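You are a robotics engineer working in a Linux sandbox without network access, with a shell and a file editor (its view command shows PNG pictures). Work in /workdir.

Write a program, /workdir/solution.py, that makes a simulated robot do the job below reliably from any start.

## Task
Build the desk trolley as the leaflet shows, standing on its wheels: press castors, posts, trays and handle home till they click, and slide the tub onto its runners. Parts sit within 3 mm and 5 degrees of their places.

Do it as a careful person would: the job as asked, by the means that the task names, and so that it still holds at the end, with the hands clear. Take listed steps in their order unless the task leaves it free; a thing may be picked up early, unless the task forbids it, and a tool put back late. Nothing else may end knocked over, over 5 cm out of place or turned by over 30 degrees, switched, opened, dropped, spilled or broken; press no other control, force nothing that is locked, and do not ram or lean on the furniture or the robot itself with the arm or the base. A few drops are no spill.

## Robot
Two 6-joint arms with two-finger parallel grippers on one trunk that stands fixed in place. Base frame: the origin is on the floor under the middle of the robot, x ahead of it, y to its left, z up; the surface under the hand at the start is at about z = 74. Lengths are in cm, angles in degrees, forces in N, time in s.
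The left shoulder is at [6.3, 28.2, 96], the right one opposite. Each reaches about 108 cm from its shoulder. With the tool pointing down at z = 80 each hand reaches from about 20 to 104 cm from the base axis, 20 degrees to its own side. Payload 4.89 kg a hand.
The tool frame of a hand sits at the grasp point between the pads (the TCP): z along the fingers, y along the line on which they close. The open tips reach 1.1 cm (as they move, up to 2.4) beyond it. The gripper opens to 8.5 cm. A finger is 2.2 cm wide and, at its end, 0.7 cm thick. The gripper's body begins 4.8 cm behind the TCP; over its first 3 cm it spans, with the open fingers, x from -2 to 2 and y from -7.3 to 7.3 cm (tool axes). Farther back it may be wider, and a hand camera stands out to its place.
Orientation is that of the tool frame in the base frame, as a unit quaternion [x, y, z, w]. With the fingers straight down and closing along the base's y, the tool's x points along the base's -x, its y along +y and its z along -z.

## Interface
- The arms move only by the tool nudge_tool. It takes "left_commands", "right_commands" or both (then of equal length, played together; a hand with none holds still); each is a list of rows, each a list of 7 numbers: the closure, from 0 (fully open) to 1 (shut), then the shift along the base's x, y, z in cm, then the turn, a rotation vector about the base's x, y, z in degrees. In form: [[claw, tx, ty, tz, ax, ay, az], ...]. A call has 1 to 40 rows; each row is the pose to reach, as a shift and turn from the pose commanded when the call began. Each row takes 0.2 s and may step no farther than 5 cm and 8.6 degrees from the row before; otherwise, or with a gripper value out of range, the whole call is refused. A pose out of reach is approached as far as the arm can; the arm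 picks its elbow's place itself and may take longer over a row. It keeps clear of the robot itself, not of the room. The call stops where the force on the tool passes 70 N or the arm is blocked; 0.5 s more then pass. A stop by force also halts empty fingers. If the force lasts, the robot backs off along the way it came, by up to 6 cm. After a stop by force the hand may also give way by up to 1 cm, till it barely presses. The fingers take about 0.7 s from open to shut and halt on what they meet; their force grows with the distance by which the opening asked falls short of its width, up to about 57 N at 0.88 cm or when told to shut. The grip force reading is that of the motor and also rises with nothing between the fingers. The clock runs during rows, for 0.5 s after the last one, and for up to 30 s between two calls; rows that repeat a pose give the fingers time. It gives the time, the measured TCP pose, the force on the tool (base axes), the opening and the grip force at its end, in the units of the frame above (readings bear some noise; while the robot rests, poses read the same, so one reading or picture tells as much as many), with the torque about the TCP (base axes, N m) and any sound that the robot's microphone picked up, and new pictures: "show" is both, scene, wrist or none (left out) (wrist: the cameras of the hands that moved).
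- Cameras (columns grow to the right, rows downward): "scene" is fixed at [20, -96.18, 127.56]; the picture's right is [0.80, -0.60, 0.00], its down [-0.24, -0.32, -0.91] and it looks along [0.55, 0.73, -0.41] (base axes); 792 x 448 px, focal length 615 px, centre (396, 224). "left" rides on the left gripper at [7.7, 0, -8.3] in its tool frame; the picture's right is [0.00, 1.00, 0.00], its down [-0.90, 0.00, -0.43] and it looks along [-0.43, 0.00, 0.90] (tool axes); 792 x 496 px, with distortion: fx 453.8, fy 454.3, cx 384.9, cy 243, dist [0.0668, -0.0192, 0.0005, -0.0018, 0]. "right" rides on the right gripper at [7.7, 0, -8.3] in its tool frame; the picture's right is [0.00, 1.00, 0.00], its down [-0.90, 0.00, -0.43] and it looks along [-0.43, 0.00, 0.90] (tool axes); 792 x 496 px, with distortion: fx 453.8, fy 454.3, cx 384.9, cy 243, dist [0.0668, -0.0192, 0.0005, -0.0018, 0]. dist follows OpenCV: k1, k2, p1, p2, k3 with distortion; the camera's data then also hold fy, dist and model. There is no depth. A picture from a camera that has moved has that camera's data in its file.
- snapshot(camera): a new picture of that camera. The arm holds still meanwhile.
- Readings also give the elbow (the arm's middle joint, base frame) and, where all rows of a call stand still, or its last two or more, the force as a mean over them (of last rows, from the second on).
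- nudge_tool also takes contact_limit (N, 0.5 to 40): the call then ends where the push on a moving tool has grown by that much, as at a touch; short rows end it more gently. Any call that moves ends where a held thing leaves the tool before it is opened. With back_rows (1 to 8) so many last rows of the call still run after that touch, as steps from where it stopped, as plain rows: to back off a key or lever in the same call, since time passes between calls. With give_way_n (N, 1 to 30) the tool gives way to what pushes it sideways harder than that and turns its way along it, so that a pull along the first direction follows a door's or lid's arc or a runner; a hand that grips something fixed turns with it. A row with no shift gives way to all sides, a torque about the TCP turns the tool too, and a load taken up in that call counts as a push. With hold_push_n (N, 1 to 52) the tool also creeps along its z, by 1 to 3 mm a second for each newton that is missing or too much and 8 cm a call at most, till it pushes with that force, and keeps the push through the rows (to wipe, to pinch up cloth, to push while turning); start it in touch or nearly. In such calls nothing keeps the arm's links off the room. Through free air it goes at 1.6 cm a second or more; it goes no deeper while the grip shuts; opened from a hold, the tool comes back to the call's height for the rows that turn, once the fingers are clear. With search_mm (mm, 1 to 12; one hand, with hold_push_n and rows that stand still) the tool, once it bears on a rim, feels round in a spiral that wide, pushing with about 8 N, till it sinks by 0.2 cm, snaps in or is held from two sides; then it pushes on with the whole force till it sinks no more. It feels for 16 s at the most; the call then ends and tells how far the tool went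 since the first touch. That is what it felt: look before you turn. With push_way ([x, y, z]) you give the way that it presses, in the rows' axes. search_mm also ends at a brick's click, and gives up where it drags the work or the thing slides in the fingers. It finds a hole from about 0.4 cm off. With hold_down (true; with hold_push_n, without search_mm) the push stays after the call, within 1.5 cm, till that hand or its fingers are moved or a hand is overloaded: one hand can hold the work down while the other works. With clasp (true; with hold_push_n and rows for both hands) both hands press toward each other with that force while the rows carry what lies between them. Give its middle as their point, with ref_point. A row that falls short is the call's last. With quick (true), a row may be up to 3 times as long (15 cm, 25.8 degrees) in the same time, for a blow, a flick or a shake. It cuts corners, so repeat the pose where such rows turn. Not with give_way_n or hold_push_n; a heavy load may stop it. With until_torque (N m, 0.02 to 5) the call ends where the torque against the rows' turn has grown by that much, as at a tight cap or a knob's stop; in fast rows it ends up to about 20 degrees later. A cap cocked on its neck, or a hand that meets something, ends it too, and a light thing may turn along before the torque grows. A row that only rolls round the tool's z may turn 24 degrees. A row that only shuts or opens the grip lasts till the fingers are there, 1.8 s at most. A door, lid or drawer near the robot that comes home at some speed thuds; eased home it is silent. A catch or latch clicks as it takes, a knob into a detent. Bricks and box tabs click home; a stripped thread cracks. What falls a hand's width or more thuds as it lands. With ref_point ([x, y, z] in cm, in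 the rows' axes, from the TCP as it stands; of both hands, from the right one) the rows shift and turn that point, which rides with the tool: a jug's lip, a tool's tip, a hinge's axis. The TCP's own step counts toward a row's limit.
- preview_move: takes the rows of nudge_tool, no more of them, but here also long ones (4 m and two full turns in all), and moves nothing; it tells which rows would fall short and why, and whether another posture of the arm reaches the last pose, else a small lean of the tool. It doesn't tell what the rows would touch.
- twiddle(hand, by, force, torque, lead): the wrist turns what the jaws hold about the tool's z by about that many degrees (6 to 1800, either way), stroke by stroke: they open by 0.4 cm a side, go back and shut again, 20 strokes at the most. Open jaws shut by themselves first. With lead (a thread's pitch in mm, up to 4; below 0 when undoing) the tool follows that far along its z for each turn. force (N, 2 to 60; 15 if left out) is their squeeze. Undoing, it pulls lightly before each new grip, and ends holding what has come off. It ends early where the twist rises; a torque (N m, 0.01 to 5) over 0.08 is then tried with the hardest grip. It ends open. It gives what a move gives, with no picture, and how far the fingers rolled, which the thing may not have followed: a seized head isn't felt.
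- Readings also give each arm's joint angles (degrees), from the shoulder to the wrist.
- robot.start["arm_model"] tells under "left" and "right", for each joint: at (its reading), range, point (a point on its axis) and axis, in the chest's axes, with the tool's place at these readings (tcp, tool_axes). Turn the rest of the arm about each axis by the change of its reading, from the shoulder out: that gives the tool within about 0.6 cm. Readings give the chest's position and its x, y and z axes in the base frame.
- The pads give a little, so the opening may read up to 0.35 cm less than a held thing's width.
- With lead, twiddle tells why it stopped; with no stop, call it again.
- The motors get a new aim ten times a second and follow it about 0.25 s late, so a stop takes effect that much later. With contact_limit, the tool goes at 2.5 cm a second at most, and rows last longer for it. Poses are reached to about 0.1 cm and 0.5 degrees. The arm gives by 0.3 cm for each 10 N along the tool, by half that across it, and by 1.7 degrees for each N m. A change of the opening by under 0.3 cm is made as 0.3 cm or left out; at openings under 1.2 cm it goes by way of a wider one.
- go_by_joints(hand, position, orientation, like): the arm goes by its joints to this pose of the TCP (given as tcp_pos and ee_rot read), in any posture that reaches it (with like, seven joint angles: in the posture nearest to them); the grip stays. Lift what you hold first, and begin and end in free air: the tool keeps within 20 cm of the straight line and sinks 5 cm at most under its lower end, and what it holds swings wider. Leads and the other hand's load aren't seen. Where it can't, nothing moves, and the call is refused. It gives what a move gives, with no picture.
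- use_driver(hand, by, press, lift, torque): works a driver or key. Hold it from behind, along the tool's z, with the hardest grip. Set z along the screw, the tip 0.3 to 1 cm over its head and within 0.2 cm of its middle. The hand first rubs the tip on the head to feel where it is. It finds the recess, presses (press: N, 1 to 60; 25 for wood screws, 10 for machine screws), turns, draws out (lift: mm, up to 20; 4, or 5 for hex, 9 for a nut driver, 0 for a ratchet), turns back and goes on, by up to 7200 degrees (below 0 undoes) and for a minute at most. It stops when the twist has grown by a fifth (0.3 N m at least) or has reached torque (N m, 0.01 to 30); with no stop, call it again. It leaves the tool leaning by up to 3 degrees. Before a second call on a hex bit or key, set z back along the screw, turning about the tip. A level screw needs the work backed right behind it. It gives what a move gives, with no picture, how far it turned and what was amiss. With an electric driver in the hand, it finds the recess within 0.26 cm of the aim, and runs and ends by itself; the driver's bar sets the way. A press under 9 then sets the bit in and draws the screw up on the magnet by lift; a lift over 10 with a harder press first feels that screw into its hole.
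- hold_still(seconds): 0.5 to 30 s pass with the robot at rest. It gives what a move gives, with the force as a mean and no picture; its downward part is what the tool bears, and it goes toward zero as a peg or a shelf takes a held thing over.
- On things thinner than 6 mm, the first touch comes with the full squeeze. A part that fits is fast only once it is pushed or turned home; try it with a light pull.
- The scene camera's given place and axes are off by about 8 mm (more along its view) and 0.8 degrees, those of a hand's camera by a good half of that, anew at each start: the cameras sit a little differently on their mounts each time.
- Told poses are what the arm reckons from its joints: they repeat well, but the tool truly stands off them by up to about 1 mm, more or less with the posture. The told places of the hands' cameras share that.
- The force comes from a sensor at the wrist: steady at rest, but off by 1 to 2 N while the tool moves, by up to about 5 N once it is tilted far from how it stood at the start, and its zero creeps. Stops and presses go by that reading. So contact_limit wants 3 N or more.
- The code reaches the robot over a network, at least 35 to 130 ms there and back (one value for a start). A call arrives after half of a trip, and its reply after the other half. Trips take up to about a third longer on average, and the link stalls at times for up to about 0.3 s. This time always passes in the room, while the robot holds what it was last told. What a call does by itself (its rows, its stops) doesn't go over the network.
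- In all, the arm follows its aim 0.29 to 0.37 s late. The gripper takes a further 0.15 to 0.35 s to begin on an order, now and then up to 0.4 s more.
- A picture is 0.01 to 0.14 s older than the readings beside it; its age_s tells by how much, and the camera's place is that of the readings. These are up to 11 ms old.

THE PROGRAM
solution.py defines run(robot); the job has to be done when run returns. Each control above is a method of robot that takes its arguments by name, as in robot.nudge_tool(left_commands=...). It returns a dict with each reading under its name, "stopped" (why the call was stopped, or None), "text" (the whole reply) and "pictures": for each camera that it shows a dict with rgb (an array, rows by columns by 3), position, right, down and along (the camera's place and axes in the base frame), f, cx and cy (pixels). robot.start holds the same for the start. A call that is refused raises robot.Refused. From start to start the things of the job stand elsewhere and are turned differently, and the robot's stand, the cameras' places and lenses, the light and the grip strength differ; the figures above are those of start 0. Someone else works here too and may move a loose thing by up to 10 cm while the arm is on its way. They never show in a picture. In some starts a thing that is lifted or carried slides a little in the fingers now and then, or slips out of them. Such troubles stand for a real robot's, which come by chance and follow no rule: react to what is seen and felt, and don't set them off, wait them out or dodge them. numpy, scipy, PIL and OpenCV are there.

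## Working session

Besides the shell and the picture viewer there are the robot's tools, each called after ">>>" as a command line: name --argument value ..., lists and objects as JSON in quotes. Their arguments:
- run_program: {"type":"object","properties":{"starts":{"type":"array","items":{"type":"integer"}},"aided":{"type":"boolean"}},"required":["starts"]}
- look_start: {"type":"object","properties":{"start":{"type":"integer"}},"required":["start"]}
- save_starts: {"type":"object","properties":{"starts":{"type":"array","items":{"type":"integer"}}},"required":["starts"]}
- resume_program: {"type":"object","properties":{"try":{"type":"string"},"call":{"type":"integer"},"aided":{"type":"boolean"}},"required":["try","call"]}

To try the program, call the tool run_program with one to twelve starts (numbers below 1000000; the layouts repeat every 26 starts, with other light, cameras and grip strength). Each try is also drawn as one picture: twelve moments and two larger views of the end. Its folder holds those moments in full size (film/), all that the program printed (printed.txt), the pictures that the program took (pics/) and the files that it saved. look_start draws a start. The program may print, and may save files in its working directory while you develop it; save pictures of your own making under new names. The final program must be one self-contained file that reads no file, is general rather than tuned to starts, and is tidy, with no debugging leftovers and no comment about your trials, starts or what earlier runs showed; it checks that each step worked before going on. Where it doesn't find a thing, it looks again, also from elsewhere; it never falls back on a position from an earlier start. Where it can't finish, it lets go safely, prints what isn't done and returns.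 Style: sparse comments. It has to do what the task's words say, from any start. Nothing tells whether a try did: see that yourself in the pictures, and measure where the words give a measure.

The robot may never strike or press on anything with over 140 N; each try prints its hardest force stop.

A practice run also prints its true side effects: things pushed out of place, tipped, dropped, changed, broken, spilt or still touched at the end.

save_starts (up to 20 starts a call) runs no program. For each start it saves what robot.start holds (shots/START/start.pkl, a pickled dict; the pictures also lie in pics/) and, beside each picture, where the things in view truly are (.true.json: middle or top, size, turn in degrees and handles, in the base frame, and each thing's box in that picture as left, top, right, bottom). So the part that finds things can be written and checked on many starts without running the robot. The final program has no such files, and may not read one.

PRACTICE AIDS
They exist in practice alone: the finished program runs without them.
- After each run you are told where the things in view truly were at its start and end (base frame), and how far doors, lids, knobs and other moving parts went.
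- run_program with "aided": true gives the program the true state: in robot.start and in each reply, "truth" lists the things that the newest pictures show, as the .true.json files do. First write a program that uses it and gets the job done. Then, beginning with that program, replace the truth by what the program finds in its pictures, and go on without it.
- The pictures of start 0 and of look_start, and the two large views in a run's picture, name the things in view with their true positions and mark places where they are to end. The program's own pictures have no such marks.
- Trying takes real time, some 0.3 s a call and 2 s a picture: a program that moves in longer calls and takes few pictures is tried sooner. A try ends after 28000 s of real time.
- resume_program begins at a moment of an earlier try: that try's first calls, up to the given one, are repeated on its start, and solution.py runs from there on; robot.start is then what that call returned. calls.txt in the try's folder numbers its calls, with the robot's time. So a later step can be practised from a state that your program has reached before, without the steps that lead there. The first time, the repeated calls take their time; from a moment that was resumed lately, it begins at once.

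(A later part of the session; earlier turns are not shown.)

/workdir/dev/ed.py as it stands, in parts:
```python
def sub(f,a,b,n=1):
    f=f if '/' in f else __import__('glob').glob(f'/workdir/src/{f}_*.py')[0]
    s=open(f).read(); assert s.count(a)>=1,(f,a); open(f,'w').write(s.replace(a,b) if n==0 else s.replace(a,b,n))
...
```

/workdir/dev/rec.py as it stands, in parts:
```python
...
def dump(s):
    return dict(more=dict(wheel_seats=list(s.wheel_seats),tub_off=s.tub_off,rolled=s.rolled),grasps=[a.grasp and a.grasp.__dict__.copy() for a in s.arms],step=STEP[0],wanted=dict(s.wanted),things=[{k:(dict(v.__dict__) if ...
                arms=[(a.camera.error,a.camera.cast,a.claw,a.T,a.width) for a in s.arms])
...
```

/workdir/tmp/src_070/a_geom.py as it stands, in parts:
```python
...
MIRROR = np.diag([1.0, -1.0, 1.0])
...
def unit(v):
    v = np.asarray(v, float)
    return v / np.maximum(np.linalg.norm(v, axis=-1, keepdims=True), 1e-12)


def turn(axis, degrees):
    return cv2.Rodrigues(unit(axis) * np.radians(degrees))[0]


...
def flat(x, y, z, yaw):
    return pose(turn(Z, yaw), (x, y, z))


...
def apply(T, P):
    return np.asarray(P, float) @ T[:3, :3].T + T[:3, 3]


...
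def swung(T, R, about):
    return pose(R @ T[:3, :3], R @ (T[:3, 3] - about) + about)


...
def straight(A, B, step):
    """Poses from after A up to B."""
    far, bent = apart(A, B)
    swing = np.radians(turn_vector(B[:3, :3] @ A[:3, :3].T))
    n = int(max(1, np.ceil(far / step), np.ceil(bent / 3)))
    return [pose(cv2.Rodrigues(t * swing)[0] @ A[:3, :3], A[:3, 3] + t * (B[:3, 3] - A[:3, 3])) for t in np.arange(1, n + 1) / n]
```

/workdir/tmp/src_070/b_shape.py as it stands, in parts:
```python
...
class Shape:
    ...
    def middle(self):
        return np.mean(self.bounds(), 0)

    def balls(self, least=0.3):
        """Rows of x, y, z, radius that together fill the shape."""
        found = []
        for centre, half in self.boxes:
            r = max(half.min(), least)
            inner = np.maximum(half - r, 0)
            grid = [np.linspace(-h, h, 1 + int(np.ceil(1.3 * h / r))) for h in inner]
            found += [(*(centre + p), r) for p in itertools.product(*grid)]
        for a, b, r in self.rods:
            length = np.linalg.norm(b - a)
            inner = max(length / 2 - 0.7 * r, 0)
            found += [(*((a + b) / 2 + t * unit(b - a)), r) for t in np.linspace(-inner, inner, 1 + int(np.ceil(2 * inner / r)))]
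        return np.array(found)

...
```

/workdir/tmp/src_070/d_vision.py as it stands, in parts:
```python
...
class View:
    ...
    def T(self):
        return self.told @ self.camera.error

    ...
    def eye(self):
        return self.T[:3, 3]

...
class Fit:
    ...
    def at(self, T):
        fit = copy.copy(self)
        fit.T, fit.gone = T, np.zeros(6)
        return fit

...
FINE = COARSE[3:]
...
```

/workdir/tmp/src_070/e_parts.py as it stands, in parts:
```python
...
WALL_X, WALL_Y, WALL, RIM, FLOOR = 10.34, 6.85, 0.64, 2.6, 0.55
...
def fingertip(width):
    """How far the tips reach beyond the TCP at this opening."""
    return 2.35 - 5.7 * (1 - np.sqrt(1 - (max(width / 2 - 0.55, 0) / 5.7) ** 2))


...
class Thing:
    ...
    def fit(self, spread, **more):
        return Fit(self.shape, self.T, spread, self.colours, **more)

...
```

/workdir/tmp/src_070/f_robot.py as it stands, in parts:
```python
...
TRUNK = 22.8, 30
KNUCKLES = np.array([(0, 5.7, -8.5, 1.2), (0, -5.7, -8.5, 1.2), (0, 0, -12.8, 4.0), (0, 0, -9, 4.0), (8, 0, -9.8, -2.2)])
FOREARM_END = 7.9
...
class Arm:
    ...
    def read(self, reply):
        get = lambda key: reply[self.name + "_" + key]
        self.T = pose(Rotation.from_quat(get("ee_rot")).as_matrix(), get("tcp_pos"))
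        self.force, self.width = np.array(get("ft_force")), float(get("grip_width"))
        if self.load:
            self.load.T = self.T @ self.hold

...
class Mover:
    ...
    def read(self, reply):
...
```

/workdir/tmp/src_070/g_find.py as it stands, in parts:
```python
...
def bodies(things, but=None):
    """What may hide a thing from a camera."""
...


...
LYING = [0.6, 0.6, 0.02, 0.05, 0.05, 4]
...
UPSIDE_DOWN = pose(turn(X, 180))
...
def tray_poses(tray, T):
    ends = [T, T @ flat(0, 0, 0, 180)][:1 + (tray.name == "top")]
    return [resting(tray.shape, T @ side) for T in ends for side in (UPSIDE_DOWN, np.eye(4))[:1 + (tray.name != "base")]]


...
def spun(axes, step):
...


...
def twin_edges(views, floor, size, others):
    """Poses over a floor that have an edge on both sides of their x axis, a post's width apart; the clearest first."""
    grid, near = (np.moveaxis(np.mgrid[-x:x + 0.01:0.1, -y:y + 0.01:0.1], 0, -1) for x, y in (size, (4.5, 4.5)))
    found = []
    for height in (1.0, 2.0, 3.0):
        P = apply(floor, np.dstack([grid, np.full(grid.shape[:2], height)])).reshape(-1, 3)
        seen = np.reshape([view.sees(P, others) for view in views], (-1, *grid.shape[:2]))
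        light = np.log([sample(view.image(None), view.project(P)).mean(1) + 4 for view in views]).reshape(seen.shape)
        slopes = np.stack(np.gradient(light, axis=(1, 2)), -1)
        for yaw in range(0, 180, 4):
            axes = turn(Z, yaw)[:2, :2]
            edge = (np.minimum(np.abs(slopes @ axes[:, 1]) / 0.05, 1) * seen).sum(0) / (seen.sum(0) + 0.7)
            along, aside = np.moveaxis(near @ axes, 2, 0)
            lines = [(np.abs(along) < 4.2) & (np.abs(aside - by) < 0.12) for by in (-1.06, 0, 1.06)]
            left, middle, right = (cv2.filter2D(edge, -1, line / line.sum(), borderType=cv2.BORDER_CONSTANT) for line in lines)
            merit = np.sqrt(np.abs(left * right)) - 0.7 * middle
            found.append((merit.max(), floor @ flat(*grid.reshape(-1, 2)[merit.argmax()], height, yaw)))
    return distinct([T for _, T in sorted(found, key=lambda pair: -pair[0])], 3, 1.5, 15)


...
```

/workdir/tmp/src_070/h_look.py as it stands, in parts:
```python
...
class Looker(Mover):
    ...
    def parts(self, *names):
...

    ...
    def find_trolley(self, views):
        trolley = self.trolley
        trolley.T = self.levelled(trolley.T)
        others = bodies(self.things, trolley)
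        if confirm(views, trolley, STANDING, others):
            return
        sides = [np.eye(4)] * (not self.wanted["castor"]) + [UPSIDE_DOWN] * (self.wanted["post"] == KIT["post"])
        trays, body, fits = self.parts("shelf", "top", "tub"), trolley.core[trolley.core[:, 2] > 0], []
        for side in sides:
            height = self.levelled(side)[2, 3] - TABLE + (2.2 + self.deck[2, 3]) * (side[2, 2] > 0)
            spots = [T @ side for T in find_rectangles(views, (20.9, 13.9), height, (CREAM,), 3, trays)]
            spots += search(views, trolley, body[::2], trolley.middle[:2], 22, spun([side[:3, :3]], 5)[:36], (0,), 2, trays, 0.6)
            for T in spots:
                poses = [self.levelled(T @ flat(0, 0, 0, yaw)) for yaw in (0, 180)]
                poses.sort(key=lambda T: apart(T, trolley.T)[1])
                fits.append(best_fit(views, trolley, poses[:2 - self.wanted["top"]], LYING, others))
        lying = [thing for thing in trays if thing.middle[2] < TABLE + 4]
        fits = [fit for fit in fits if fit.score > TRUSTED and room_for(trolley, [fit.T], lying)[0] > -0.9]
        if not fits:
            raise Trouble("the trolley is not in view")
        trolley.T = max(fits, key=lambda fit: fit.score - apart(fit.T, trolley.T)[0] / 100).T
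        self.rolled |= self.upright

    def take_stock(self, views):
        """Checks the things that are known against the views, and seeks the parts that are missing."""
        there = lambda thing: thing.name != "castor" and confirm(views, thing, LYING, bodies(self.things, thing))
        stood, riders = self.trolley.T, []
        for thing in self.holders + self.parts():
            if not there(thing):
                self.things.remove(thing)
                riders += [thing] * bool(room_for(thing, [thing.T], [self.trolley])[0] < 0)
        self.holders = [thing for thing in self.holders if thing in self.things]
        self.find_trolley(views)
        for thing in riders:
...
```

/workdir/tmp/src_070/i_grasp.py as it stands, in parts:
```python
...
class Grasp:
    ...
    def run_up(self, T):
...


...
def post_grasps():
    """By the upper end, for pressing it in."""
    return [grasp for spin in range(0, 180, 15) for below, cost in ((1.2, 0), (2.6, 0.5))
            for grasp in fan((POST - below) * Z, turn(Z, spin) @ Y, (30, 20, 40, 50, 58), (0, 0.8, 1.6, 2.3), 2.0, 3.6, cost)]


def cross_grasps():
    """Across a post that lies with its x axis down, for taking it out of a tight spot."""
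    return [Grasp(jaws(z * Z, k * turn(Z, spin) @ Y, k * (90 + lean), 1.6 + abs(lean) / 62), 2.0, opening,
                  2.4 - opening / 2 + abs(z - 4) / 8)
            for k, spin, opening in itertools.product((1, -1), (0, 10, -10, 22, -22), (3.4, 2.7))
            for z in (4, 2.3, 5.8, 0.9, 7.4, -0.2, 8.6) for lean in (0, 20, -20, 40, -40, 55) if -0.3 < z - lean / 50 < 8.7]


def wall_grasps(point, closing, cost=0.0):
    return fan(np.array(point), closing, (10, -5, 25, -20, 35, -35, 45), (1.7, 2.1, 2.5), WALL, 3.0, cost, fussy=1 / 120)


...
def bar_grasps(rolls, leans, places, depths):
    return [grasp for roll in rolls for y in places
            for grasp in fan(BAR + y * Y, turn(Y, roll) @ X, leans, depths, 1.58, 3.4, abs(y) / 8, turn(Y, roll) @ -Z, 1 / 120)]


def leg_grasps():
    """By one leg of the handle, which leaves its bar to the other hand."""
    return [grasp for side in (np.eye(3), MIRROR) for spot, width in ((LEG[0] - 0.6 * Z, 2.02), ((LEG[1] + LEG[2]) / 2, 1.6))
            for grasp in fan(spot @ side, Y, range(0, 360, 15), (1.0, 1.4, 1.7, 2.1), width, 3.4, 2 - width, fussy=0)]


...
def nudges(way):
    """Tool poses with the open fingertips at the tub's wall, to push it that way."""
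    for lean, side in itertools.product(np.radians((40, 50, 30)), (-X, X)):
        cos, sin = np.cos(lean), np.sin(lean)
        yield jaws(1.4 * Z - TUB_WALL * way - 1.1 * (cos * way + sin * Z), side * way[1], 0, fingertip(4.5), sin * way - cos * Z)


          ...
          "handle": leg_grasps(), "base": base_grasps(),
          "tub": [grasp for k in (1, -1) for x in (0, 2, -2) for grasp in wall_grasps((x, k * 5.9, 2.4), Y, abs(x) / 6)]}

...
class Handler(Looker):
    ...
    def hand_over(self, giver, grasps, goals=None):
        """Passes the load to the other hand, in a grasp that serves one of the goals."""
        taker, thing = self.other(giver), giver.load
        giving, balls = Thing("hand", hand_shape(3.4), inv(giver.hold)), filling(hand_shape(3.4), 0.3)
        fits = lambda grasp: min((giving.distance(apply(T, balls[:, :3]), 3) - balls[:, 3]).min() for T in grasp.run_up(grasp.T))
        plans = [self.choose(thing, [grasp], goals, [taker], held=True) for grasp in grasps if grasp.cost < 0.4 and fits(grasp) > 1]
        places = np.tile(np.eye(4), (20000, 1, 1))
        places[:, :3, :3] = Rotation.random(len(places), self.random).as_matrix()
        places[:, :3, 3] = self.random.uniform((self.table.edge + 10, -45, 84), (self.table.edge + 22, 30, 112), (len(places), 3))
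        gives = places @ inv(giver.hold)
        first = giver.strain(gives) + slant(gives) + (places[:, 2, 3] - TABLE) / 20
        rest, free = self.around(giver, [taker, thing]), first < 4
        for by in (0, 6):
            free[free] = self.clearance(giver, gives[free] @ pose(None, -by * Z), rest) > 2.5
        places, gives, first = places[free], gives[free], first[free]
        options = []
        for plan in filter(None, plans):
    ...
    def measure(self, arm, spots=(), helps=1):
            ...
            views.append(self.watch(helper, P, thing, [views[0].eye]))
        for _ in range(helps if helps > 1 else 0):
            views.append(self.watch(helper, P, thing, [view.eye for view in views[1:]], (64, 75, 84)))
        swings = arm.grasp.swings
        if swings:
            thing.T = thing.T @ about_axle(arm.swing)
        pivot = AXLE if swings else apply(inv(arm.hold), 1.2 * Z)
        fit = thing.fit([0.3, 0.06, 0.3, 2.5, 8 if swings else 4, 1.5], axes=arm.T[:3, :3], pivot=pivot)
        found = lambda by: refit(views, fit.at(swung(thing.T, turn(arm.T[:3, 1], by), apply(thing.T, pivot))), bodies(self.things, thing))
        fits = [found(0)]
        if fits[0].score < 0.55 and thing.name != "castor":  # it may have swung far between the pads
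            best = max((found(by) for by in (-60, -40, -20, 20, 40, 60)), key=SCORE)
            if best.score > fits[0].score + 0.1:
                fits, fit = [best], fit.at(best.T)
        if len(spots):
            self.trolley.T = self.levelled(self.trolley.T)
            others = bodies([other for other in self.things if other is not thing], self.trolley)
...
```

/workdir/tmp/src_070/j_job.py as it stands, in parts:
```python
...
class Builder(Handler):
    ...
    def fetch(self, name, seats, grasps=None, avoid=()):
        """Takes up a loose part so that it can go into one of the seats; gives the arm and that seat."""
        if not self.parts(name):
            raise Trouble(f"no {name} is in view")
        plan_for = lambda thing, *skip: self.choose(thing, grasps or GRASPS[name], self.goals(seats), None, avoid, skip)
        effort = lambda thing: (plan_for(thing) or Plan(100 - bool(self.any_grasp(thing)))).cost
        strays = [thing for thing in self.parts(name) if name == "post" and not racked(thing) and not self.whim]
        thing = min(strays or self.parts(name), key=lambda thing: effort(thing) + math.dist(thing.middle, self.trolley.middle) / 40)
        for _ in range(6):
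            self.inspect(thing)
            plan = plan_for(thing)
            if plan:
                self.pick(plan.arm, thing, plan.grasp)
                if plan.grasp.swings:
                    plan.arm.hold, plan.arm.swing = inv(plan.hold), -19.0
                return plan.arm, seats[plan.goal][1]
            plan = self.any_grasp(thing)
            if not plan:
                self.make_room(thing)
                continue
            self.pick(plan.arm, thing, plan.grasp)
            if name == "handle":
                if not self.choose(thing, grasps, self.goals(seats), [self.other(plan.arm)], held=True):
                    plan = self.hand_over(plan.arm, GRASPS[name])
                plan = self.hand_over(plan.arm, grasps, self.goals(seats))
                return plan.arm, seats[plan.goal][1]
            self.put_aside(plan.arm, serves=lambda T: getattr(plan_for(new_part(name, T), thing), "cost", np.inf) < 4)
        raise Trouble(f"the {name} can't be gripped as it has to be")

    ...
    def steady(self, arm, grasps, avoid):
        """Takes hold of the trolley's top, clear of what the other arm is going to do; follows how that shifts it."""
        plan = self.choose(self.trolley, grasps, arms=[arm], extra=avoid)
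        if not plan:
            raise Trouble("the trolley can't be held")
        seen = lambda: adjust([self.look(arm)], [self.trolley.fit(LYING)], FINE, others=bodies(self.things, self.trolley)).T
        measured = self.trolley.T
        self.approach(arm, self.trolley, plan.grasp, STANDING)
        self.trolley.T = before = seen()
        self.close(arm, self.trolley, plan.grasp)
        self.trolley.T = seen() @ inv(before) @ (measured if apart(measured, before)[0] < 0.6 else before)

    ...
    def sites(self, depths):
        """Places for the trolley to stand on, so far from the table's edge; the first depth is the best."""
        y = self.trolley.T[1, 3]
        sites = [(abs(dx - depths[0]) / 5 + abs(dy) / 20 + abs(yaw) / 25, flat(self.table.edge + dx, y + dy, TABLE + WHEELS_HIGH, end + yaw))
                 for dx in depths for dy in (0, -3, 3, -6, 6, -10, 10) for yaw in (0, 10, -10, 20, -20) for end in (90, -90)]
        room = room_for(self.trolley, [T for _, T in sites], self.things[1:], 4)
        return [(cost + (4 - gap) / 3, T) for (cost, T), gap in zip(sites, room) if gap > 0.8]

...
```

```bash
cd /workdir; for r in 070_start350 070_start355 070_start358; do sed -n '/== step 17/,/== step 18/p' runs/$r/log.txt | cut -c1-220; done; grep -n "hold_still" runs/070_start350/calls.txt | tail -22 | cut -c1-120
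```

```text
[755 p127 93s] == step 17 wall 1569
[755 p127 93s] hang_tub
[755 p127 94s]    inspect -> tub(74.66 -45.28 74.00 y54.2 t0.0) pics [126] scores [0.7]
[763 p128 95s]    approach -> right tub(74.55 -45.32 74.03 y54.1 t0.3) G(w0.6 o3.0 c0.32) tool (79.56 -48.36 78.84 y53.9 t169.9) pics [127] scores [0.89]
[765 p128 95s]    close -> 0.66
[779 p131 98s]    measure -> tub(64.41 -5.86 96.57 y-91.2 t1.8) base(79.90 -5.98 79.25 y-90.3 t0.2) hold [ 0.35 -5.56  4.37]  pics [128, 129, 130] scores [0.67, 0.67]
[788 p134 99s]    measure -> tub(65.68 -5.96 95.51 y-90.0 t0.6) base(79.91 -6.10 79.30 y-90.3 t0.1) hold [ 0.42 -5.52  4.36]  pics [131, 132, 133] scores [0.71, 0.66]
[791 p134 99s] steady left  
[799 p135 99s]    approach -> left base(80.00 -5.96 79.19 y-90.3 t0.0) G(w0.6 o3.0 c0.16) tool (79.70 4.07 102.95 y179.9 t170.1) pics [134] scores [0.79]
[802 p136 100s]    close -> 0.62
[803 p137 100s]    steady -> base(79.92 -6.04 79.30 y-90.2 t0.1) pics [136] scores [0.66]
[807 p137 100s]    STOP row 8 (right hand): touch; the  [61.56, -7.29, 99.47] [-0.9, 1.1, -1.4]
[818 p140 102s]    measure -> tub(64.58 -5.81 95.36 y-89.9 t1.5) base(80.29 -5.68 79.29 y-88.7 t0.3) hold [ 0.33 -5.63  4.63]  pics [137, 138, 139] scores [0.77, 0.66]
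[821 p140 102s] steady left  
[829 p141 102s]    approach -> left base(80.37 -5.83 79.21 y-88.6 t0.1) G(w0.6 o3.0 c0.16) tool (79.78 4.13 102.89 y-178.5 t170.0) pics [140] scores [0.78]
[832 p142 102s]    close -> 0.62
[833 p143 102s]    steady -> base(80.31 -5.69 79.29 y-88.6 t0.3) pics [142] scores [0.68]
[849 p143 102s] == step 18 wall 1813
[708 p114 78s] == step 17 wall 1461
[708 p114 78s] hang_tub
[708 p114 78s]    inspect -> tub(73.85 -50.82 73.98 y13.1 t0.0) pics [113] scores [0.7]
[716 p115 79s]    approach -> right tub(73.72 -50.65 74.05 y13.1 t0.4) G(w0.6 o3.0 c0.32) tool (75.54 -56.27 78.94 y13.2 t169.6) pics [114] scores [0.82]
[718 p115 79s]    close -> 0.68
[732 p118 82s]    measure -> tub(68.58 -1.14 95.49 y-89.5 t1.1) base(83.90 -0.76 79.09 y-89.3 t0.2) hold [ 0.52 -5.61  5.33]  pics [115, 116, 117] scores [0.79, 0.67]
[735 p118 82s] steady left  
[741 p119 82s]    approach -> left base(83.97 -1.03 79.09 y-89.2 t0.1) G(w0.6 o3.0 c0.16) tool (83.46 8.85 102.78 y-179.2 t169.7) pics [118] scores [0.71]
[744 p120 82s]    close -> 0.64
[745 p121 82s]    steady -> base(83.91 -0.81 79.10 y-88.9 t0.2) pics [120] scores [0.64]
[759 p121 82s] == step 18 wall 1638
[702 p112 78s] == step 17 wall 1456
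[702 p112 78s] hang_tub
[702 p112 79s]    inspect -> tub(66.31 -52.54 73.99 y91.2 t0.0) pics [111] scores [0.67]
[710 p113 80s]    approach -> right tub(66.35 -52.45 74.03 y91.1 t0.2) G(w0.6 o3.0 c0.45) tool (60.40 -52.75 78.89 y91.1 t175.4) pics [112] scores [0.9]
[712 p113 80s]    close -> 0.67
[726 p116 82s]    measure -> tub(58.57 -11.85 95.41 y91.3 t0.6) base(74.06 -11.43 79.07 y-88.5 t0.1) hold [-0.36  5.66  5.38]  pics [113, 114, 115] scores [0.78, 0.77]
[729 p116 82s] steady left  
[736 p117 82s]    approach -> left base(74.01 -11.55 79.12 y-88.7 t0.0) G(w0.6 o3.0 c0.29) tool (73.60 -1.56 102.79 y1.2 t174.9) pics [116] scores [0.74]
[739 p118 82s]    close -> 0.63
[740 p119 82s]    steady -> base(74.04 -11.47 79.07 y-88.5 t0.1) pics [118] scores [0.65]
[754 p119 83s] == step 18 wall 1632
357:357 673.4 s hold_still
364:364 682.6 s hold_still
391:391 724.2 s hold_still
457:457 834.4 s hold_still
512:512 929.0 s hold_still
544:544 984.4 s hold_still
572:572 1028.5 s hold_still
603:603 1085.6 s hold_still
640:640 1151.3 s hold_still
650:650 1168.8 s hold_still
657:657 1178.8 s hold_still
712:712 1285.7 s hold_still
767:767 1393.3 s hold_still
768:768 1417.9 s hold_still
774:774 1437.7 s hold_still
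783:783 1450.0 s hold_still
812:812 1488.1 s hold_still
815:815 1492.7 s hold_still
842:842 1532.0 s hold_still
844:844 1534.3 s hold_still
846:846 1536.5 s hold_still
860:860 1563.2 s hold_still
```

```bash
cd /workdir; cat src/d_vision.py; sed -n 1,155p src/e_parts.py
```

```text
# ---------------------------------------------------------------- pictures

OTHER, BLUE, CREAM, WOOD, BLACK, GREY, HIDDEN = range(7)


class Camera:
    """What is known of one hand camera: its error on the mount, and its colour cast."""

    def __init__(self):
        self.error = np.eye(4)
        self.cast = None


def told_pose(picture):
    U, _, Vt = np.linalg.svd(np.column_stack([picture[k] for k in ("right", "down", "along")]))
    return pose(U @ Vt, picture["position"])


class View:
    """One picture, with what hides parts of it as (shape, pose) pairs."""

    def __init__(self, picture, camera, screens=()):
        self.camera, self.screens = camera, list(screens)
        self.told = told_pose(picture)
        self.f = np.array([picture["f"], picture.get("fy", picture["f"])])
        self.centre = np.array([picture["cx"], picture["cy"]])
        self.dist = np.array(picture.get("dist", np.zeros(5)), float)
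        self.rgb = np.array(picture["rgb"], np.uint8)
        self.size = np.array(self.rgb.shape[1::-1])
        self.label = self._classify(cv2.GaussianBlur(self.rgb.astype(np.float32), (0, 0), 1.0))
        self._shown = None, None

    def _classify(self, rgb):
        r, g, b = np.moveaxis(np.log(rgb + 4), 2, 0)
        warm, green, light = r - b, g - (r + b) / 2, rgb.mean(2)
        table = (warm < -0.35) & (np.abs(green) < 0.18) & (light > 35)
        if table.mean() > 0.08:
            self.camera.cast = np.median(warm[table]) + 0.63, np.median(green[table]) - 0.04
        cast = self.camera.cast or (0.0, 0.0)
        warm, green = warm - cast[0], green - cast[1]
        level = np.median(light[table]) if table.mean() > 0.08 else np.percentile(light, 60)
        label = np.full(light.shape, OTHER, np.uint8)
        plain = np.abs(green - 0.05) < 0.2
        label[plain & (np.abs(warm) < 0.33)] = GREY
        label[plain & (warm < -0.3)] = BLUE
        label[(warm > 0.1) & (warm < 0.62) & (green > 0.19 * warm) & (green < 0.3)] = CREAM
        label[(warm > 0.42) & (green <= 0.19 * warm) & (green > -0.1)] = WOOD
        label[(light < 0.62 * level) & (np.abs(warm + 0.02) < 0.26) & (np.abs(green) < 0.11)] = BLACK
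        return label

    @property
    def T(self):
        return self.told @ self.camera.error

    @property
    def eye(self):
        return self.T[:3, 3]

    @functools.lru_cache(10)
    def image(self, colours):
        """The smoothed picture or, with colours, their mask."""
        if not colours:
            return cv2.GaussianBlur(self.rgb.astype(np.float32), (0, 0), 0.7)
        worth = [1 if kind in colours else 0.5 * (kind == GREY and CREAM in colours) for kind in range(HIDDEN)]
        return cv2.GaussianBlur(np.float32(worth)[self.label], (0, 0), 1.2)

    def project(self, P):
        back = inv(self.T).astype(P.dtype)
        x, y, depth = back[:3, :3] @ P.T + back[:3, 3:]
        depth = np.maximum(depth, 1e-3)
        x, y = (x / depth).clip(-1.5, 1.5), (y / depth).clip(-1.5, 1.5)
        r2 = x * x + y * y
        (k1, k2, p1, p2, k3), (fx, fy), (cx, cy) = self.dist.tolist(), self.f.tolist(), self.centre.tolist()
        near = np.minimum(r2, 1.6)
        gain = 1 + near * (k1 + near * (k2 + near * k3)) + 2 * p1 * y + 2 * p2 * x
        return np.column_stack([(x * gain + p2 * r2) * fx + cx, (y * gain + p1 * r2) * fy + cy])

    def rays(self, uv):
        K = np.array([[self.f[0], 0, self.centre[0]], [0, self.f[1], self.centre[1]], [0, 0, 1]])
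        xy = cv2.undistortPoints(np.array(uv, float).reshape(-1, 1, 2), K, self.dist).reshape(-1, 2)
        return np.column_stack([xy, np.ones(len(xy))]) @ self.T[:3, :3].T

    def on_plane(self, uv, z):
        d = self.rays(uv)
        return self.eye + d * ((z - self.eye[2]) / d[:, 2:])

    def within(self, uv, margin=3):
        u, v = uv.T
        return (u > margin) & (v > margin) & (u < self.size[0] - 1 - margin) & (v < self.size[1] - 1 - margin)

    def shown(self):
        """The labels, with the hands blanked out."""
        if self._shown[0] is not self.camera.error:
            w, h = self.size // 8
            ends = self.eye + 70 * self.rays(np.mgrid[:h, :w][::-1].reshape(2, -1).T * 8 + 3.5)
            hidden = np.zeros(len(ends), bool)
            for shape, T in self.screens:
                hidden |= shape.hides(apply(inv(T), self.eye), apply(inv(T), ends), 0.3)
            hidden = np.kron(hidden.reshape(h, w), np.ones((8, 8), bool))
            label = self.label.copy()
            label[:8 * h, :8 * w][hidden] = HIDDEN
            self._shown = self.camera.error, label
        return self._shown[1]

    def sees(self, P, others=()):
        seen = self.within(self.project(P))
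        for shape, T in self.screens + list(others):
            back = inv(T)
            seen[seen] = ~shape.hides(apply(back, self.eye), apply(back, P[seen]))
        return seen


def sample(image, uv):
    shape = uv.shape[:-1]
    uv = uv.reshape(-1, 2).astype(np.float32)
    uv = np.concatenate([uv, np.zeros((-len(uv) % 1000 or 1000 * (len(uv) == 0), 2), np.float32)])
    out = cv2.remap(image, uv.reshape(-1, 1000, 2), None, cv2.INTER_LINEAR, borderMode=cv2.BORDER_REPLICATE)
    return out.reshape(len(uv), -1)[:int(np.prod(shape))].reshape(shape + image.shape[2:])


def edge_slopes(view, shape, T, reach, colours, others):
    """How the picture changes across the shape's edges, by half pixels. With colours, only its outline against that mask."""
    eye = apply(inv(T), view.eye)
    P, along, weight = shape.edges(eye, max(0.12, np.linalg.norm(eye) / 90))
    seen = view.sees(apply(T, P), others)
    P, along, weight = P[seen], along[seen], weight[seen]
    side = unit(np.cross(along, P - eye))
    if colours:
        near = [shape.hides(eye, eye + 3 * (P + 0.12 * k * side - eye)) for k in (-1, 1)]
        side = side * np.where(near[0], 1, -1)[:, None]
        P, along, side, weight = (k[near[0] != near[1]] for k in (P, along, side, np.ones(len(P))))
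    W = apply(T, P)
    uv = view.project(W)
    tangent = unit(view.project(apply(T, P + 0.01 * along)) - uv)
    normal = tangent[:, ::-1] * (1, -1)
    normal *= np.where(((view.project(apply(T, P + 0.01 * side)) - uv) * normal).sum(1) < 0, -1, 1)[:, None]
    s = np.arange(-reach - 1.5, reach + 1.75, 0.5)
    spots = uv[:, None] + s[:, None] * normal[:, None]
    profile = sum(sample(view.image(colours), spots + k * tangent[:, None]) for k in (-1.3, 0, 1.3)) / 3
    slope = profile[:, :-4] - profile[:, 4:]
    slope = slope / 0.2 if colours else np.linalg.norm(slope, axis=2) / (4 + 0.03 * profile[:, 2:-2].mean(2))
    before, middle, after = slope[:, :-2], slope[:, 1:-1], slope[:, 2:]
    peaks = np.where((middle >= before) & (middle > after) & (middle > 1), middle, 0)
    return P, normal, weight, peaks, s[3:-3] + 0.25 * (after - before) / np.maximum(2 * middle - before - after, 1e-6)


def match_edges(view, shape, T, reach, colours=None, others=()):
    """Pairs the shape's edges with the picture's."""
    P, normal, weight, peaks, offsets = edge_slopes(view, shape, T, reach, colours, others)
    nearness = np.exp(-0.7 * np.linspace(-1, 1, peaks.shape[1]) ** 2)
    pick = np.arange(len(P)), (np.sqrt(peaks.clip(0, 8)) * nearness).argmax(1)
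    target = (view.project(apply(T, P)) * normal).sum(1) + np.where(peaks[pick] > 0, offsets[pick], 0)
    return P, normal, target, weight, (peaks[pick] / 3).clip(0, 1)


def rates(view, fit, P, normal):
    """How fast edge points cross the picture as the fit moves, and as the camera does."""
    W, R = apply(fit.T, P), view.T[:3, :3]
    Q = (W - view.eye) @ R
    dQ = normal * view.f / Q[:, 2:]
    dQ = np.column_stack([dQ, -(dQ * Q[:, :2]).sum(1) / Q[:, 2]])
    dW = dQ @ R.T
    return np.hstack([dW, np.cross(W - apply(fit.T, fit.pivot), dW)]) @ fit.basis, -np.hstack([dQ, np.cross(Q, dQ)])


class Fit:
    """A shape whose pose is sought. spread holds its leeway: shifts (cm), then turns (degrees), in axes."""

    def __init__(self, shape, T, spread, colours=(CREAM,), axes=None, pivot=(0, 0, 0)):
        self.shape, self.T, self.colours, self.pivot = shape, T.copy(), colours, np.array(pivot, float)
        axes = np.eye(3) if axes is None else axes
        scale = np.concatenate([spread[:3], np.radians(spread[3:])])
        self.basis = np.kron(np.eye(2), axes) * scale
        self.gone = np.zeros(6)
        self.score = self.evidence = 0.0

    def at(self, T):
        fit = copy.copy(self)
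        fit.T, fit.gone = T, np.zeros(6)
        return fit

    def step(self, x):
        move = self.basis @ x
        self.T = shifted(swung(self.T, cv2.Rodrigues(move[3:])[0], apply(self.T, self.pivot)), move[:3])
        self.gone += x
        return self


COARSE = ((16, True), (10, True), (6, True), (4, False), (3, False), (2, False), (2, False))
FINE = COARSE[3:]
CLOSE = ((6, False),) + FINE
SCORE = lambda fit: fit.score


def adjust(views, fits, plan=COARSE, cameras=(), others=()):
    """Moves the fits, and the given cameras on their mounts, till the edges agree with the views."""
    bodies = list(fits) + list(cameras)
    n = 6 * len(bodies)
    for reach, outline in plan:
        pairs = []
        for view in views:
            for k, fit in enumerate(fits):
                if view in getattr(fit, "views", views):
                    rest = list(others) + [(f.shape, f.T) for f in fits if f is not fit and view in getattr(f, "views", views)]
                    pairs.append((view, k) + match_edges(view, fit.shape, fit.T, reach,
                                                         fit.colours if outline else None, rest))
        for sweep in range(3):
            H = np.eye(n)
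            g = -np.concatenate([b.gone for b in bodies])
            tally = np.zeros((len(fits), 2))
            for view, k, P, normal, target, weight, strength in pairs:
                miss = target - (view.project(apply(fits[k].T, P)) * normal).sum(1)
                J = np.zeros((len(P), n))
                J[:, 6 * k:6 * k + 6], by_camera = rates(view, fits[k], P, normal)
                for j, mount in enumerate(cameras, len(fits)):
                    if mount.camera is view.camera:
                        J[:, 6 * j:6 * j + 6] = by_camera @ mount.basis
                width = max(0.7, reach * 0.4 / (1 + 0.5 * sweep))
                w = weight * strength / (1 + (miss / width) ** 2) ** 2 / (2.0 * width) ** 2
                H += J.T @ (J * w[:, None])
                g += J.T @ (w * miss)
                tally[k] += (weight * (strength > 0) * np.exp(-(miss / 1.5) ** 2)).sum(), weight.sum()
            x = np.linalg.solve(H, g)
            for j, body in enumerate(bodies):
                body.step(x[6 * j:6 * j + 6])
    for fit, (agreeing, total) in zip(fits, tally):
        fit.score, fit.evidence = agreeing / (total + 5), (agreeing - 0.45 * total) / len(views)
    return fits[0]


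def scan(views, fit, others, most=4):
    """The likeliest few poses within the fit's leeway, since edges that run side by side can mislead one."""
    J, weights, answers, grid = [], [], [], np.linspace(-1.5, 1.5, 121)
    for view, colours in itertools.product(views, (None, fit.colours)):
        scale = view.f[0] / max(np.linalg.norm(apply(fit.T, fit.shape.middle) - view.eye), 10)
        P, normal, weight, peaks, _ = edge_slopes(view, fit.shape, fit.T, round(1.5 * scale), colours, others)
        columns = np.rint(np.linspace(0, peaks.shape[1] - 1, len(grid))).astype(int)
        answers.append(maximum_filter1d((peaks / 5).clip(0, 1), 2)[:, columns])
        J.append(rates(view, fit, P, normal)[0] / scale / (grid[1] - grid[0]))
        weights.append(weight)
    J, weights, answers = (np.concatenate(k).astype(np.float32) for k in (J, weights, answers))
    random, x = np.random.default_rng(0), np.zeros((1, 6))
    for scatter, blur, count in ((1.4, 8, 5000), (0.5, 5, 3000), (0.25, 3.5, 2000), (0.12, 3, 1500)):
        x = np.vstack([x, x[random.integers(len(x), size=count)] + random.normal(0, scatter, (count, 6))])
        near = answers.copy()
        for k in range(-2 * int(blur), 2 * int(blur) + 1):
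            np.maximum(near, np.roll(answers, k, 1) * math.exp(-(k / blur) ** 2), out=near)
        near[:, [0, -1]] = 0
        merit = []
        for batch in np.array_split(x.astype(np.float32), count // 100):
            columns = (batch @ J.T + len(grid) / 2).clip(0, len(grid) - 1).astype(np.int32)
            merit.append(near.ravel()[columns + len(grid) * np.arange(len(J), dtype=np.int32)] @ weights)
        x = x[np.argsort(0.003 * (x * x).sum(1) - np.concatenate(merit) / (weights.sum() + 1))[:count // 25]]
    chosen = []
    for candidate in x:
        if len(chosen) < most and all(np.abs(J @ (candidate - other)).max(initial=0) > 8 for other in chosen):
            chosen.append(candidate)
    return [fit.at(fit.T).step(candidate).T for candidate in chosen]


def refit(views, fit, others=(), plan=COARSE):
    """The best fit from several starts."""
    tried = lambda T, plan: adjust(views, [fit.at(T)], plan, others=others)
    return max([tried(fit.T, plan)] + [tried(T, FINE) for T in scan(views, fit, others)], key=SCORE)


def register(views, fits, others=(), pinned=1):
    """Fits a part and the trolley to each other. All but the first views may shift a little, as the arms' readings do."""
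    part, trolley = fits
    part = refit(views, part, [*others, (trolley.shape, trolley.T)])
    trolley = refit(views, trolley, [*others, (part.shape, part.T)])
    fits = [fit.at(fit.T) for fit in (part, trolley)]
    for view in views[pinned:]:
        view.camera = copy.copy(view.camera)
    adjust(views, fits, FINE, [Mount(view.camera, (0.2, 0.2, 0.2), 0.2) for view in views[pinned:]], others)
    return fits


class Mount:
    """A camera's place on its mount, as something to adjust."""

    def __init__(self, camera, shifts=(0.6, 0.6, 1.0), degrees=0.7):
        self.camera = camera
        self.basis = np.diag([*shifts] + [np.radians(degrees)] * 3)
        self.gone = np.zeros(6)

    def step(self, x):
        move = self.basis @ x
        self.camera.error = self.camera.error @ pose(cv2.Rodrigues(move[3:])[0], move[:3])
        self.gone += x
# ---------------------------------------------------------------- the parts

CORNERS = np.array([(9.2, 5.7, 0), (9.2, -5.7, 0), (-9.2, -5.7, 0), (-9.2, 5.7, 0)])
WALL_X, WALL_Y, WALL, RIM, FLOOR = 10.34, 6.85, 0.64, 2.6, 0.55
STUB, RUNNER = 1.32, 1.1
STEM, WHEEL, WHEEL_WIDTH = 1.1, 1.425, 2.68
AXLE = np.array([0.885, 0, 2.34])
POST, SPIGOT, TIER = 8.55, 1.15, 10.11
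WHEELS_HIGH = STUB + AXLE[2] + WHEEL
BAR = np.array([2.37, 0, 4.71])
TUB_RIM, TUB_WALL, TUB_HANGS, TUB_SAG = 3.6, 5.84, 0.55, 4.3


def tray_shape(kind):
    """A tray, open side up, from the middle of its underside."""
    s = Shape().box((0.3 - WALL_X, 0.3 - WALL_Y, 0.03), (WALL_X - 0.3, WALL_Y - 0.3, FLOOR), 0)
    for k in (-1, 1):
        for out, far, along in ((k * X, WALL_X, 4.15 * Y), (k * Y, WALL_Y, 7.65 * X)):
            foot, top = far * out, (RIM - 0.03) * Z
            s.box(foot + 0.03 * (Z - out) - 1.08 * along, foot - (WALL - 0.03) * out + top - 0.03 * Z + 1.08 * along, 0)
            for edge, inward in ((foot, Z - out), (foot + top, -Z - out), (foot + top - WALL * out, out - Z)):
                s.rounded(edge - along, edge + along, inward, 0.12)
            s.line(foot - WALL * out + FLOOR * Z - along, foot - WALL * out + FLOOR * Z + along, 0.2)
        if kind == "top":
            s.box((k * 7.1, -6.2, 0), (k * 6.8, 6.2, -RUNNER), 0.5)
            s.box((k * 6.8, -6.2, -0.8), (k * 5.98, 6.2, -RUNNER), 0.5)
    for c in CORNERS:
        s.rod(c, c + RIM * Z, 1.43, caps=(0, 0)).ring(c, Z, 1.42).ring(c + RIM * Z, Z, 1.41)
        if kind != "top" or c[0] > 0:
            s.ring(c + RIM * Z, Z, 0.8, 3)
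        if kind == "base":
            s.rod(c, c - STUB * Z, 0.82, caps=(0.3, 1)).ring(c - STUB * Z, Z, 0.384, 3)
        else:
            s.ring(c, Z, 1.0, 2)
    return s


@functools.cache
def castor_shape():
    """From the seat of its collar, with the stem toward -z."""
    s = Shape().rod(-STEM * Z, 0 * Z, 0.38, 3, (1, 0)).rod(0 * Z, 0.34 * Z, 0.735, 2)
    s.rod(0.34 * Z, 1.3 * Z, 0.69, 3, (0, 0), r_end=0.6)
    s.rod(AXLE - 1.33 * Y, AXLE + 1.33 * Y, WHEEL, caps=(1.5, 1.5))
    s.rod((0.92, -1.32, 2.22), (0.92, 1.32, 2.22), 1.52, caps=(0.3, 0.3))
    return s.ring(AXLE - 1.33 * Y, Y, 0.956, 2).ring(AXLE + 1.33 * Y, Y, 0.956, 2)


@functools.cache
def post_shape():
    """From its shoulder, with the spigot toward -z."""
    s = Shape().rod(0 * Z, POST * Z, 1.01, caps=(1, 0)).rod(-SPIGOT * Z, 0 * Z, 0.8, caps=(1, 0))
    return s.ring(POST * Z, Z, 0.98).ring(POST * Z, Z, 0.8, 2)


def about_axle(degrees):
    return swung(np.eye(4), turn(Y, degrees), AXLE)


LEG = np.array([(0, 5.7, 1.1), (0, 5.7, 2.19), (1.41, 5.7, 3.99), (2.13, 5.26, 4.53), (2.37, 4.44, 4.71)])


@functools.cache
def handle_shape():
    """From between the seats of its collars, with the pegs toward -z, leaning toward +x."""
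    s = Shape().rod(LEG[-1], LEG[-1] @ MIRROR, 0.8, caps=(0, 0))
    for leg in (LEG, LEG @ MIRROR):
        seat = leg[0] * (1, 1, 0)
        s.rod(seat, leg[0], 1.02, caps=(1, 0.5)).rod(seat - 1.13 * Z, seat, 0.8, caps=(1, 0))
        for a, b in zip(leg, leg[1:]):
            s.rod(a, b, 0.8, caps=(0, 0))
    return s


@functools.cache
def tub_shape(rim=1.0):
    """From the middle of its underside; the flanges toward +-x ride on the runners. rim weighs their edges."""
    s, top, under = Shape().box((-5.35, -5.3, 0.03), (5.35, 5.3, 0.5), 0), TUB_RIM * Z, (TUB_RIM - 0.23) * Z
    flange, mouth, body = np.array([(6.6, 6.2, 0), (5.69, 5.64, 0), (5.89, TUB_WALL, 0)])
    for k in (-1, 1):
        for out, along in ((k * X, Y), (k * Y, X)):
            s.box((flange - 0.03) * (out - along) + under + 0.02 * Z, mouth * out + (flange - 0.03) * along + top - 0.02 * Z, 0)
            s.box((body - 0.03) * out - (body - 1.0) * along + 0.5 * Z, mouth * out + (body - 1.0) * along + under, 0)
            for size, z, inward, r in ((flange, top, -Z - out, 0.08), (flange, under, Z - out, 0.08), (mouth, top, out - Z, 0.05)):
                s.rounded(size * (out - along) + z, size * (out + along) + z, inward, r, rim, 0)
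            s.rounded(body * (out - 0.82 * along), body * (out + 0.82 * along), Z - out, 0.56, 2, 0)
        for out in np.array([(k, -1, 0), (k, 1, 0)]):
            s.rounded(body * out + 0.5 * Z, body * out + under, -out, 1.08, 3, 0)
            s.box((body - 1.2) * out + 0.3 * Z, (body - 0.36) * out + under, 0)
    return s


def fingertip(width):
    """How far the tips reach beyond the TCP at this opening."""
    return 2.35 - 5.7 * (1 - np.sqrt(1 - (max(width / 2 - 0.55, 0) / 5.7) ** 2))


@functools.cache
def hand_shape(width, camera=True):
    s, tip, gap = Shape(), fingertip(width), width / 2
    for k in (-1, 1):
        s.box((-1.1, k * gap, tip - 3.75), (1.1, k * (gap + 0.7), tip))
        s.box((-0.7, k * (gap + 0.5), tip - 3.75), (0.7, k * (gap + 1.35), tip - 0.6))
        s.box((-1.4, k * (gap + 0.1), tip - 5.6), (1.4, k * (gap + 2.8), tip - 3.7))
        s.rod((0, k * (gap + 2.0), tip - 4.8), (0, k * (4.9 + 0.08 * width), -7.2 - 0.25 * width), 1.2)
        s.rod((0, k * (gap + 0.9), tip - 5.0), (0, k * 1.3, -8), 1.1)
    s.box((-2, -4.2, -10.5), (2, 4.2, -4.9)).rod(-22 * Z, -10 * Z, 4.0).box((-5.4, -1.7, -12), (-2.9, 1.7, -8.2))
    if camera:
        s.box((6.0, -1.9, -11.7), (10.1, 1.9, -7.8)).rod((3.5, 0, -12.3), (7.5, 0, -10.3), 0.9)
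    return s


@functools.cache
def filling(shape, least):
    return shape.balls(least)


class Thing:
    def __init__(self, name, shape, T=None, colours=(CREAM,)):
        self.name, self.T, self.colours = name, T, colours
        self.reshape(shape)

    def reshape(self, shape):
        self.shape, self.bounds = shape, shape.bounds()
        self.crate = Shape().box(*self.bounds, 0)

    @property
    def balls(self):
        return filling(self.shape, 0.5)

    @property
    def core(self):
        return filling(self.shape, 0.8)[:, :3]

    @property
    def body(self):
        return self.shape, self.T

    @property
    def middle(self):
        return apply(self.T, (self.bounds[0] + self.bounds[1]) / 2)

    def corners(self, grow=0.0):
        return apply(self.T, list(itertools.product(*zip(self.bounds[0] - grow, self.bounds[1] + grow))))

    def fit(self, spread, **more):
        return Fit(self.shape, self.T, spread, self.colours, **more)

    def distance(self, P, within=np.inf):
        """Signed distances; those beyond within are only bounded from below."""
        P = apply(inv(self.T), P)
        d = np.maximum(self.bounds[0] - P, P - self.bounds[1]).max(-1)
        near = d < within
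        if near.any():
            d[near] = self.shape.distance(P[near])
        return d
```

```bash
cd /workdir; PYTHONPATH=dev python3 - <<'E'
from ed import *
import glob,ast
old={f:ast.dump(ast.parse(open(f).read())) for f in glob.glob('src/*.py')}
def brk(f,a,b,ind):
    """break the line between a and b"""
    sub(f,a+' '+b,a+'\n'+' '*ind+b)
brk('a','A[:3, 3] + t * (B[:3, 3] - A[:3, 3]))','for t in np.arange(1, n + 1) / n]',12)
brk('b','t * unit(b - a)), r)','for t in np.linspace(-inner',22)
brk('e','+ under + 0.02 * Z,','mouth * out + (flange - 0.03) * along + top',18)
brk('e','(flange, under, Z - out, 0.08),','(mouth, top, out - Z, 0.05)):',39)
brk('f','(0, 0, -9, 4.0),','(8, 0, -9.8, -2.2)])',21)
brk('g','for T in ends','for side in (UPSIDE_DOWN, np.eye(4))',12)
brk('g','borderType=cv2.BORDER_CONSTANT)','for line in lines)',35)
brk('h','trolley.middle[:2], 22,','spun([side[:3, :3]], 5)[:36]',28)
brk('i','(30, 20, 40, 50, 58), (0, 0.8, 1.6, 2.3),','2.0, 3.6, cost)]',29)
brk('i','for z in (4, 2.3, 5.8, 0.9, 7.4, -0.2, 8.6) for lean in (0, 20, -20, 40, -40, 55)','if -0.3 < z',12)
brk('i','(1.7, 2.1, 2.5), WALL, 3.0, cost,','fussy=1 / 120)',15)
brk('i','leans, depths, 1.58, 3.4, abs(y) / 8,','turn(Y, roll) @ -Z, 1 / 120)]',29)
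brk('i','for side in (np.eye(3), MIRROR)','for spot, width in',12)
brk('i','side * way[1], 0, fingertip(4.5),','sin * way - cos * Z)',19)
brk('i','"tub": [grasp for k in (1, -1) for x in (0, 2, -2)','for grasp in wall_grasps((x, k * 5.9',18)
brk('i','[taker], held=True)','for grasp in grasps if grasp.cost < 0.4',17)
brk('i','fit.at(swung(thing.T, turn(arm.T[:3, 1], by), apply(thing.T, pivot))),','bodies(self.things, thing))',33)
brk('i','(self.table.edge + 22, 30, 112),','(len(places), 3))',47)
brk('i','- balls[:, 3]).min()','for T in grasp.run_up(grasp.T))',33)
brk('j','min(strays or self.parts(name),','key=lambda thing: effort',20)
brk('j','[self.trolley.fit(LYING)], FINE,','others=bodies(self.things, self.trolley)).T',30)
brk('j','abs(dy) / 20 + abs(yaw) / 25,','flat(self.table.edge + dx',18)
brk('j','for dx in depths for dy in (0, -3, 3, -6, 6, -10, 10)','for yaw in (0, 10',17)
brk('d','[(f.shape, f.T) for f in fits','if f is not fit and view in',43)
for f in old: assert old[f]==ast.dump(ast.parse(open(f).read())),f
print('same')
E
awk 'length>120 {print FILENAME":"FNR":"length": "$0}' src/*.py; sed -n 86,94p src/b_shape.py; sed -n 64,76p src/c_kin.py; sed -n 44,50p src/g_find.py; sed -n 322,328p src/g_find.py; sed -n 378,386p src/g_find.py
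```

```text
same
src/b_shape.py:92:121:             cos = ((ra + (rb - ra) * up / np.linalg.norm(b - a, axis=1)) / (np.linalg.norm(off, axis=1) + 1e-9))[:, None]
src/c_kin.py:72:125:             T[:, :3, :3] = Rotation.from_rotvec(t * np.radians(turn_vector(B[:3, :3] @ A[:3, :3].T))).as_matrix() @ A[:3, :3]
src/d_vision.py:123:125:     """How the picture changes across the shape's edges, by half pixels. With colours, only its outline against that mask."""
src/d_vision.py:270:122:     """Fits a part and the trolley to each other. All but the first views may shift a little, as the arms' readings do."""
src/f_robot.py:138:121:                 row = np.concatenate([[arm.claw], T[:3, 3] - arm.aim[:3, 3], turn_vector(T[:3, :3] @ arm.aim[:3, :3].T)])
src/f_robot.py:200:122:         """How near the arm comes to the things, for each pose; -99 where it can't be had. With no width: as it is now."""
src/f_robot.py:259:129:             wanted = lambda ends: np.minimum(2.0, np.minimum(*(np.clip(c, -1, 2) - 0.25 + 0.12 * d for c, d in zip(ends, near))))
src/g_find.py:47:121:     free = (x > table.edge - 0.4) & (y > table.sides[0] + 1) & (y < table.sides[1] - 1) & (x < min(table.edge + 55, 114))
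src/g_find.py:324:123:     rows = [(z * Z, 0 * Z, STEEL, 2.0) for z in (-0.9, -0.6, -0.3, 0.15)] + [(z * Z, 0 * Z, DARK, 2.0) for z in (0.6, 0.9)]
src/g_find.py:382:136:     chosen = distinct([castor_at(CASTOR_RESTS[k], centres[scores[k].argmax()]) for k in np.argsort(-scores.max(1))[:80]], 5, np.inf, 25)
src/i_grasp.py:93:130:     return [Grasp(jaws(point - (0.7 + 1.1 * abs(np.sin(np.radians(lean)))) * way, turn(Z, spin) @ Y, lean, fingertip(width), way),
src/i_grasp.py:101:124:     return [Grasp(inv(post.T) @ jaws(post.middle + by * along + 0.2 * way + (1.7 + 1.1 * abs(np.sin(np.radians(lean)))) * Z,
src/i_grasp.py:145:129:                     room = self.clearance(arm, poses + [shifted(T, up * Z) for up in (1.5, 4)], things, grasp.opening, 1.0).min()
src/i_grasp.py:208:126:         spread = [0.3, 0.3, 0.1, 1, 1, 3] if thing.name == "castor" or self.other(arm).load else [0.4, 0.4, 0.08, 0.3, 0.3, 2]
src/i_grasp.py:243:127:         """Poses for the load on free spots of the table, the easiest first. A post lies or stands, the rest lies as before."""
src/i_grasp.py:258:122:             cost += apart(tools[0], arm.T)[1] / 300 + np.maximum(4.5 - gap, 0) ** 2 / 5 + self.whim * self.random.random()
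src/j_job.py:73:126:         apron = Thing("apron", Shape().box((self.table.edge - 8, -99, TABLE - 1), (self.table.edge, 99, TABLE), 0), np.eye(4))
src/j_job.py:92:128:         if not (self.upright and thing.middle[2] < TABLE + 4 and self.move_trolley(lambda T: gap(self.trolley, T) > now + 2.5)):
src/j_job.py:106:123:                 if self.rub(post, rubs(post, way), straight(post.T, shifted(post.T, 1.8 * way), 0.3) if rolling else path):
src/j_job.py:163:128:         """Dips the load into its seat; where it meets the rim, again a little aside. Wide parts tilt, so they get less push."""
src/j_job.py:188:121:         """Presses a point of a seated part with the shut fingertips; with holds, the other hand steadies the trolley."""
src/j_job.py:473:129:         lane = Thing("lane", Shape().box((self.table.edge, y - 13, TABLE), (self.table.edge + 60, y + 13, TABLE + 9)), np.eye(4))
src/j_job.py:494:129:         return self.carry_base([Grasp(self.deck @ grasp.T, WALL, grasp.opening, grasp.cost) for grasp in GRASPS["shelf"]], sites)
src/j_job.py:572:126:         return [f"{count} x {name}" for name, count in self.wanted.items() if count] + ["pushing the tub in"] * bool(self.tub)
        lines = [np.array(k) for k in zip(*self.lines)] or [np.zeros((0, 3)), np.zeros((0, 3)), np.zeros(0)]
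        if self.tubes:
            a, b, ra, rb, weight, inward = (np.array(k) for k in zip(*self.tubes))
            axis = unit(b - a)
            up = ((eye - a) * axis).sum(1)
            off = eye - a - axis * up[:, None]
            cos = ((ra + (rb - ra) * up / np.linalg.norm(b - a, axis=1)) / (np.linalg.norm(off, axis=1) + 1e-9))[:, None]
            for side in (-1, 1):
                n = unit(off) * cos + side * np.cross(axis, unit(off)) * np.sqrt(np.maximum(1 - cos * cos, 0))
    qa, qb = joints(side, [A, B])
    far, bent = apart(A, B)
    plain = bent < 25 and abs(qb[5] - qa[5]) < 120
    n = int(max(1, np.ceil(far / step), np.ceil(bent / 6.5)))
    while True:
        t = np.linspace(0, 1, n + 1)[:, None]
        T = skeleton(side, qa + (qb - qa) * t)[0]
        if plain:
            T[:, :3, :3] = Rotation.from_rotvec(t * np.radians(turn_vector(B[:3, :3] @ A[:3, :3].T))).as_matrix() @ A[:3, :3]
        T[:, :3, 3] = A[:3, 3] + (B[:3, 3] - A[:3, 3]) * t
        T[0], T[-1] = A, B
        worst = max(apart(*pair)[1] for pair in zip(T, T[1:]))
        if worst < 7:
def open_table(table, leaflet):
    """The cells of the plan where a loose part can be."""
    x, y = np.moveaxis(PLAN, 2, 0)
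    free = (x > table.edge - 0.4) & (y > table.sides[0] + 1) & (y < table.sides[1] - 1) & (x < min(table.edge + 55, 114))
    depth, side, _ = np.moveaxis(apply(inv(leaflet.T), level(1)), 2, 0)
    return free & ((depth < -0.5) | (np.abs(side) > leaflet.bounds[1][1]))

def castor_skin():
    """Points on a castor, with their normals (none on the stem), colours and weights."""
    rows = [(z * Z, 0 * Z, STEEL, 2.0) for z in (-0.9, -0.6, -0.3, 0.15)] + [(z * Z, 0 * Z, DARK, 2.0) for z in (0.6, 0.9)]
    for side, k in itertools.product((Y, -Y), range(12)):
        out = turn(Y, 30 * k) @ X
        rows += [(AXLE + 1.33 * side + 1.19 * out, side, LIGHT, 1.5), (AXLE + side + 1.45 * out, out, DARK, 1.0)]
    return [np.array(column) for column in zip(*rows)]
    if not hits.any():
        return None
    centres = centres[np.argsort(-hits)[:min(800, (hits >= 0.7 * hits.max()).sum())]]
    scores = castor_likeness(views, CASTOR_RESTS, centres, others)
    chosen = distinct([castor_at(CASTOR_RESTS[k], centres[scores[k].argmax()]) for k in np.argsort(-scores.max(1))[:80]], 5, np.inf, 25)
    fit = castor.fit([0.4, 0.4, 0.2, 6, 6, 8], pivot=AXLE)
    tried = lambda T, plan: adjust(views, [fit.at(T)], plan, others=others)
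    likeness = lambda T: castor_likeness(views, T[None, :3, :3], apply(T, [AXLE]), others).item()
    merit = lambda fit: fit.evidence + 40 * likeness(fit.T) - 12 * (fit.T[2, 0] > 0.9)
```

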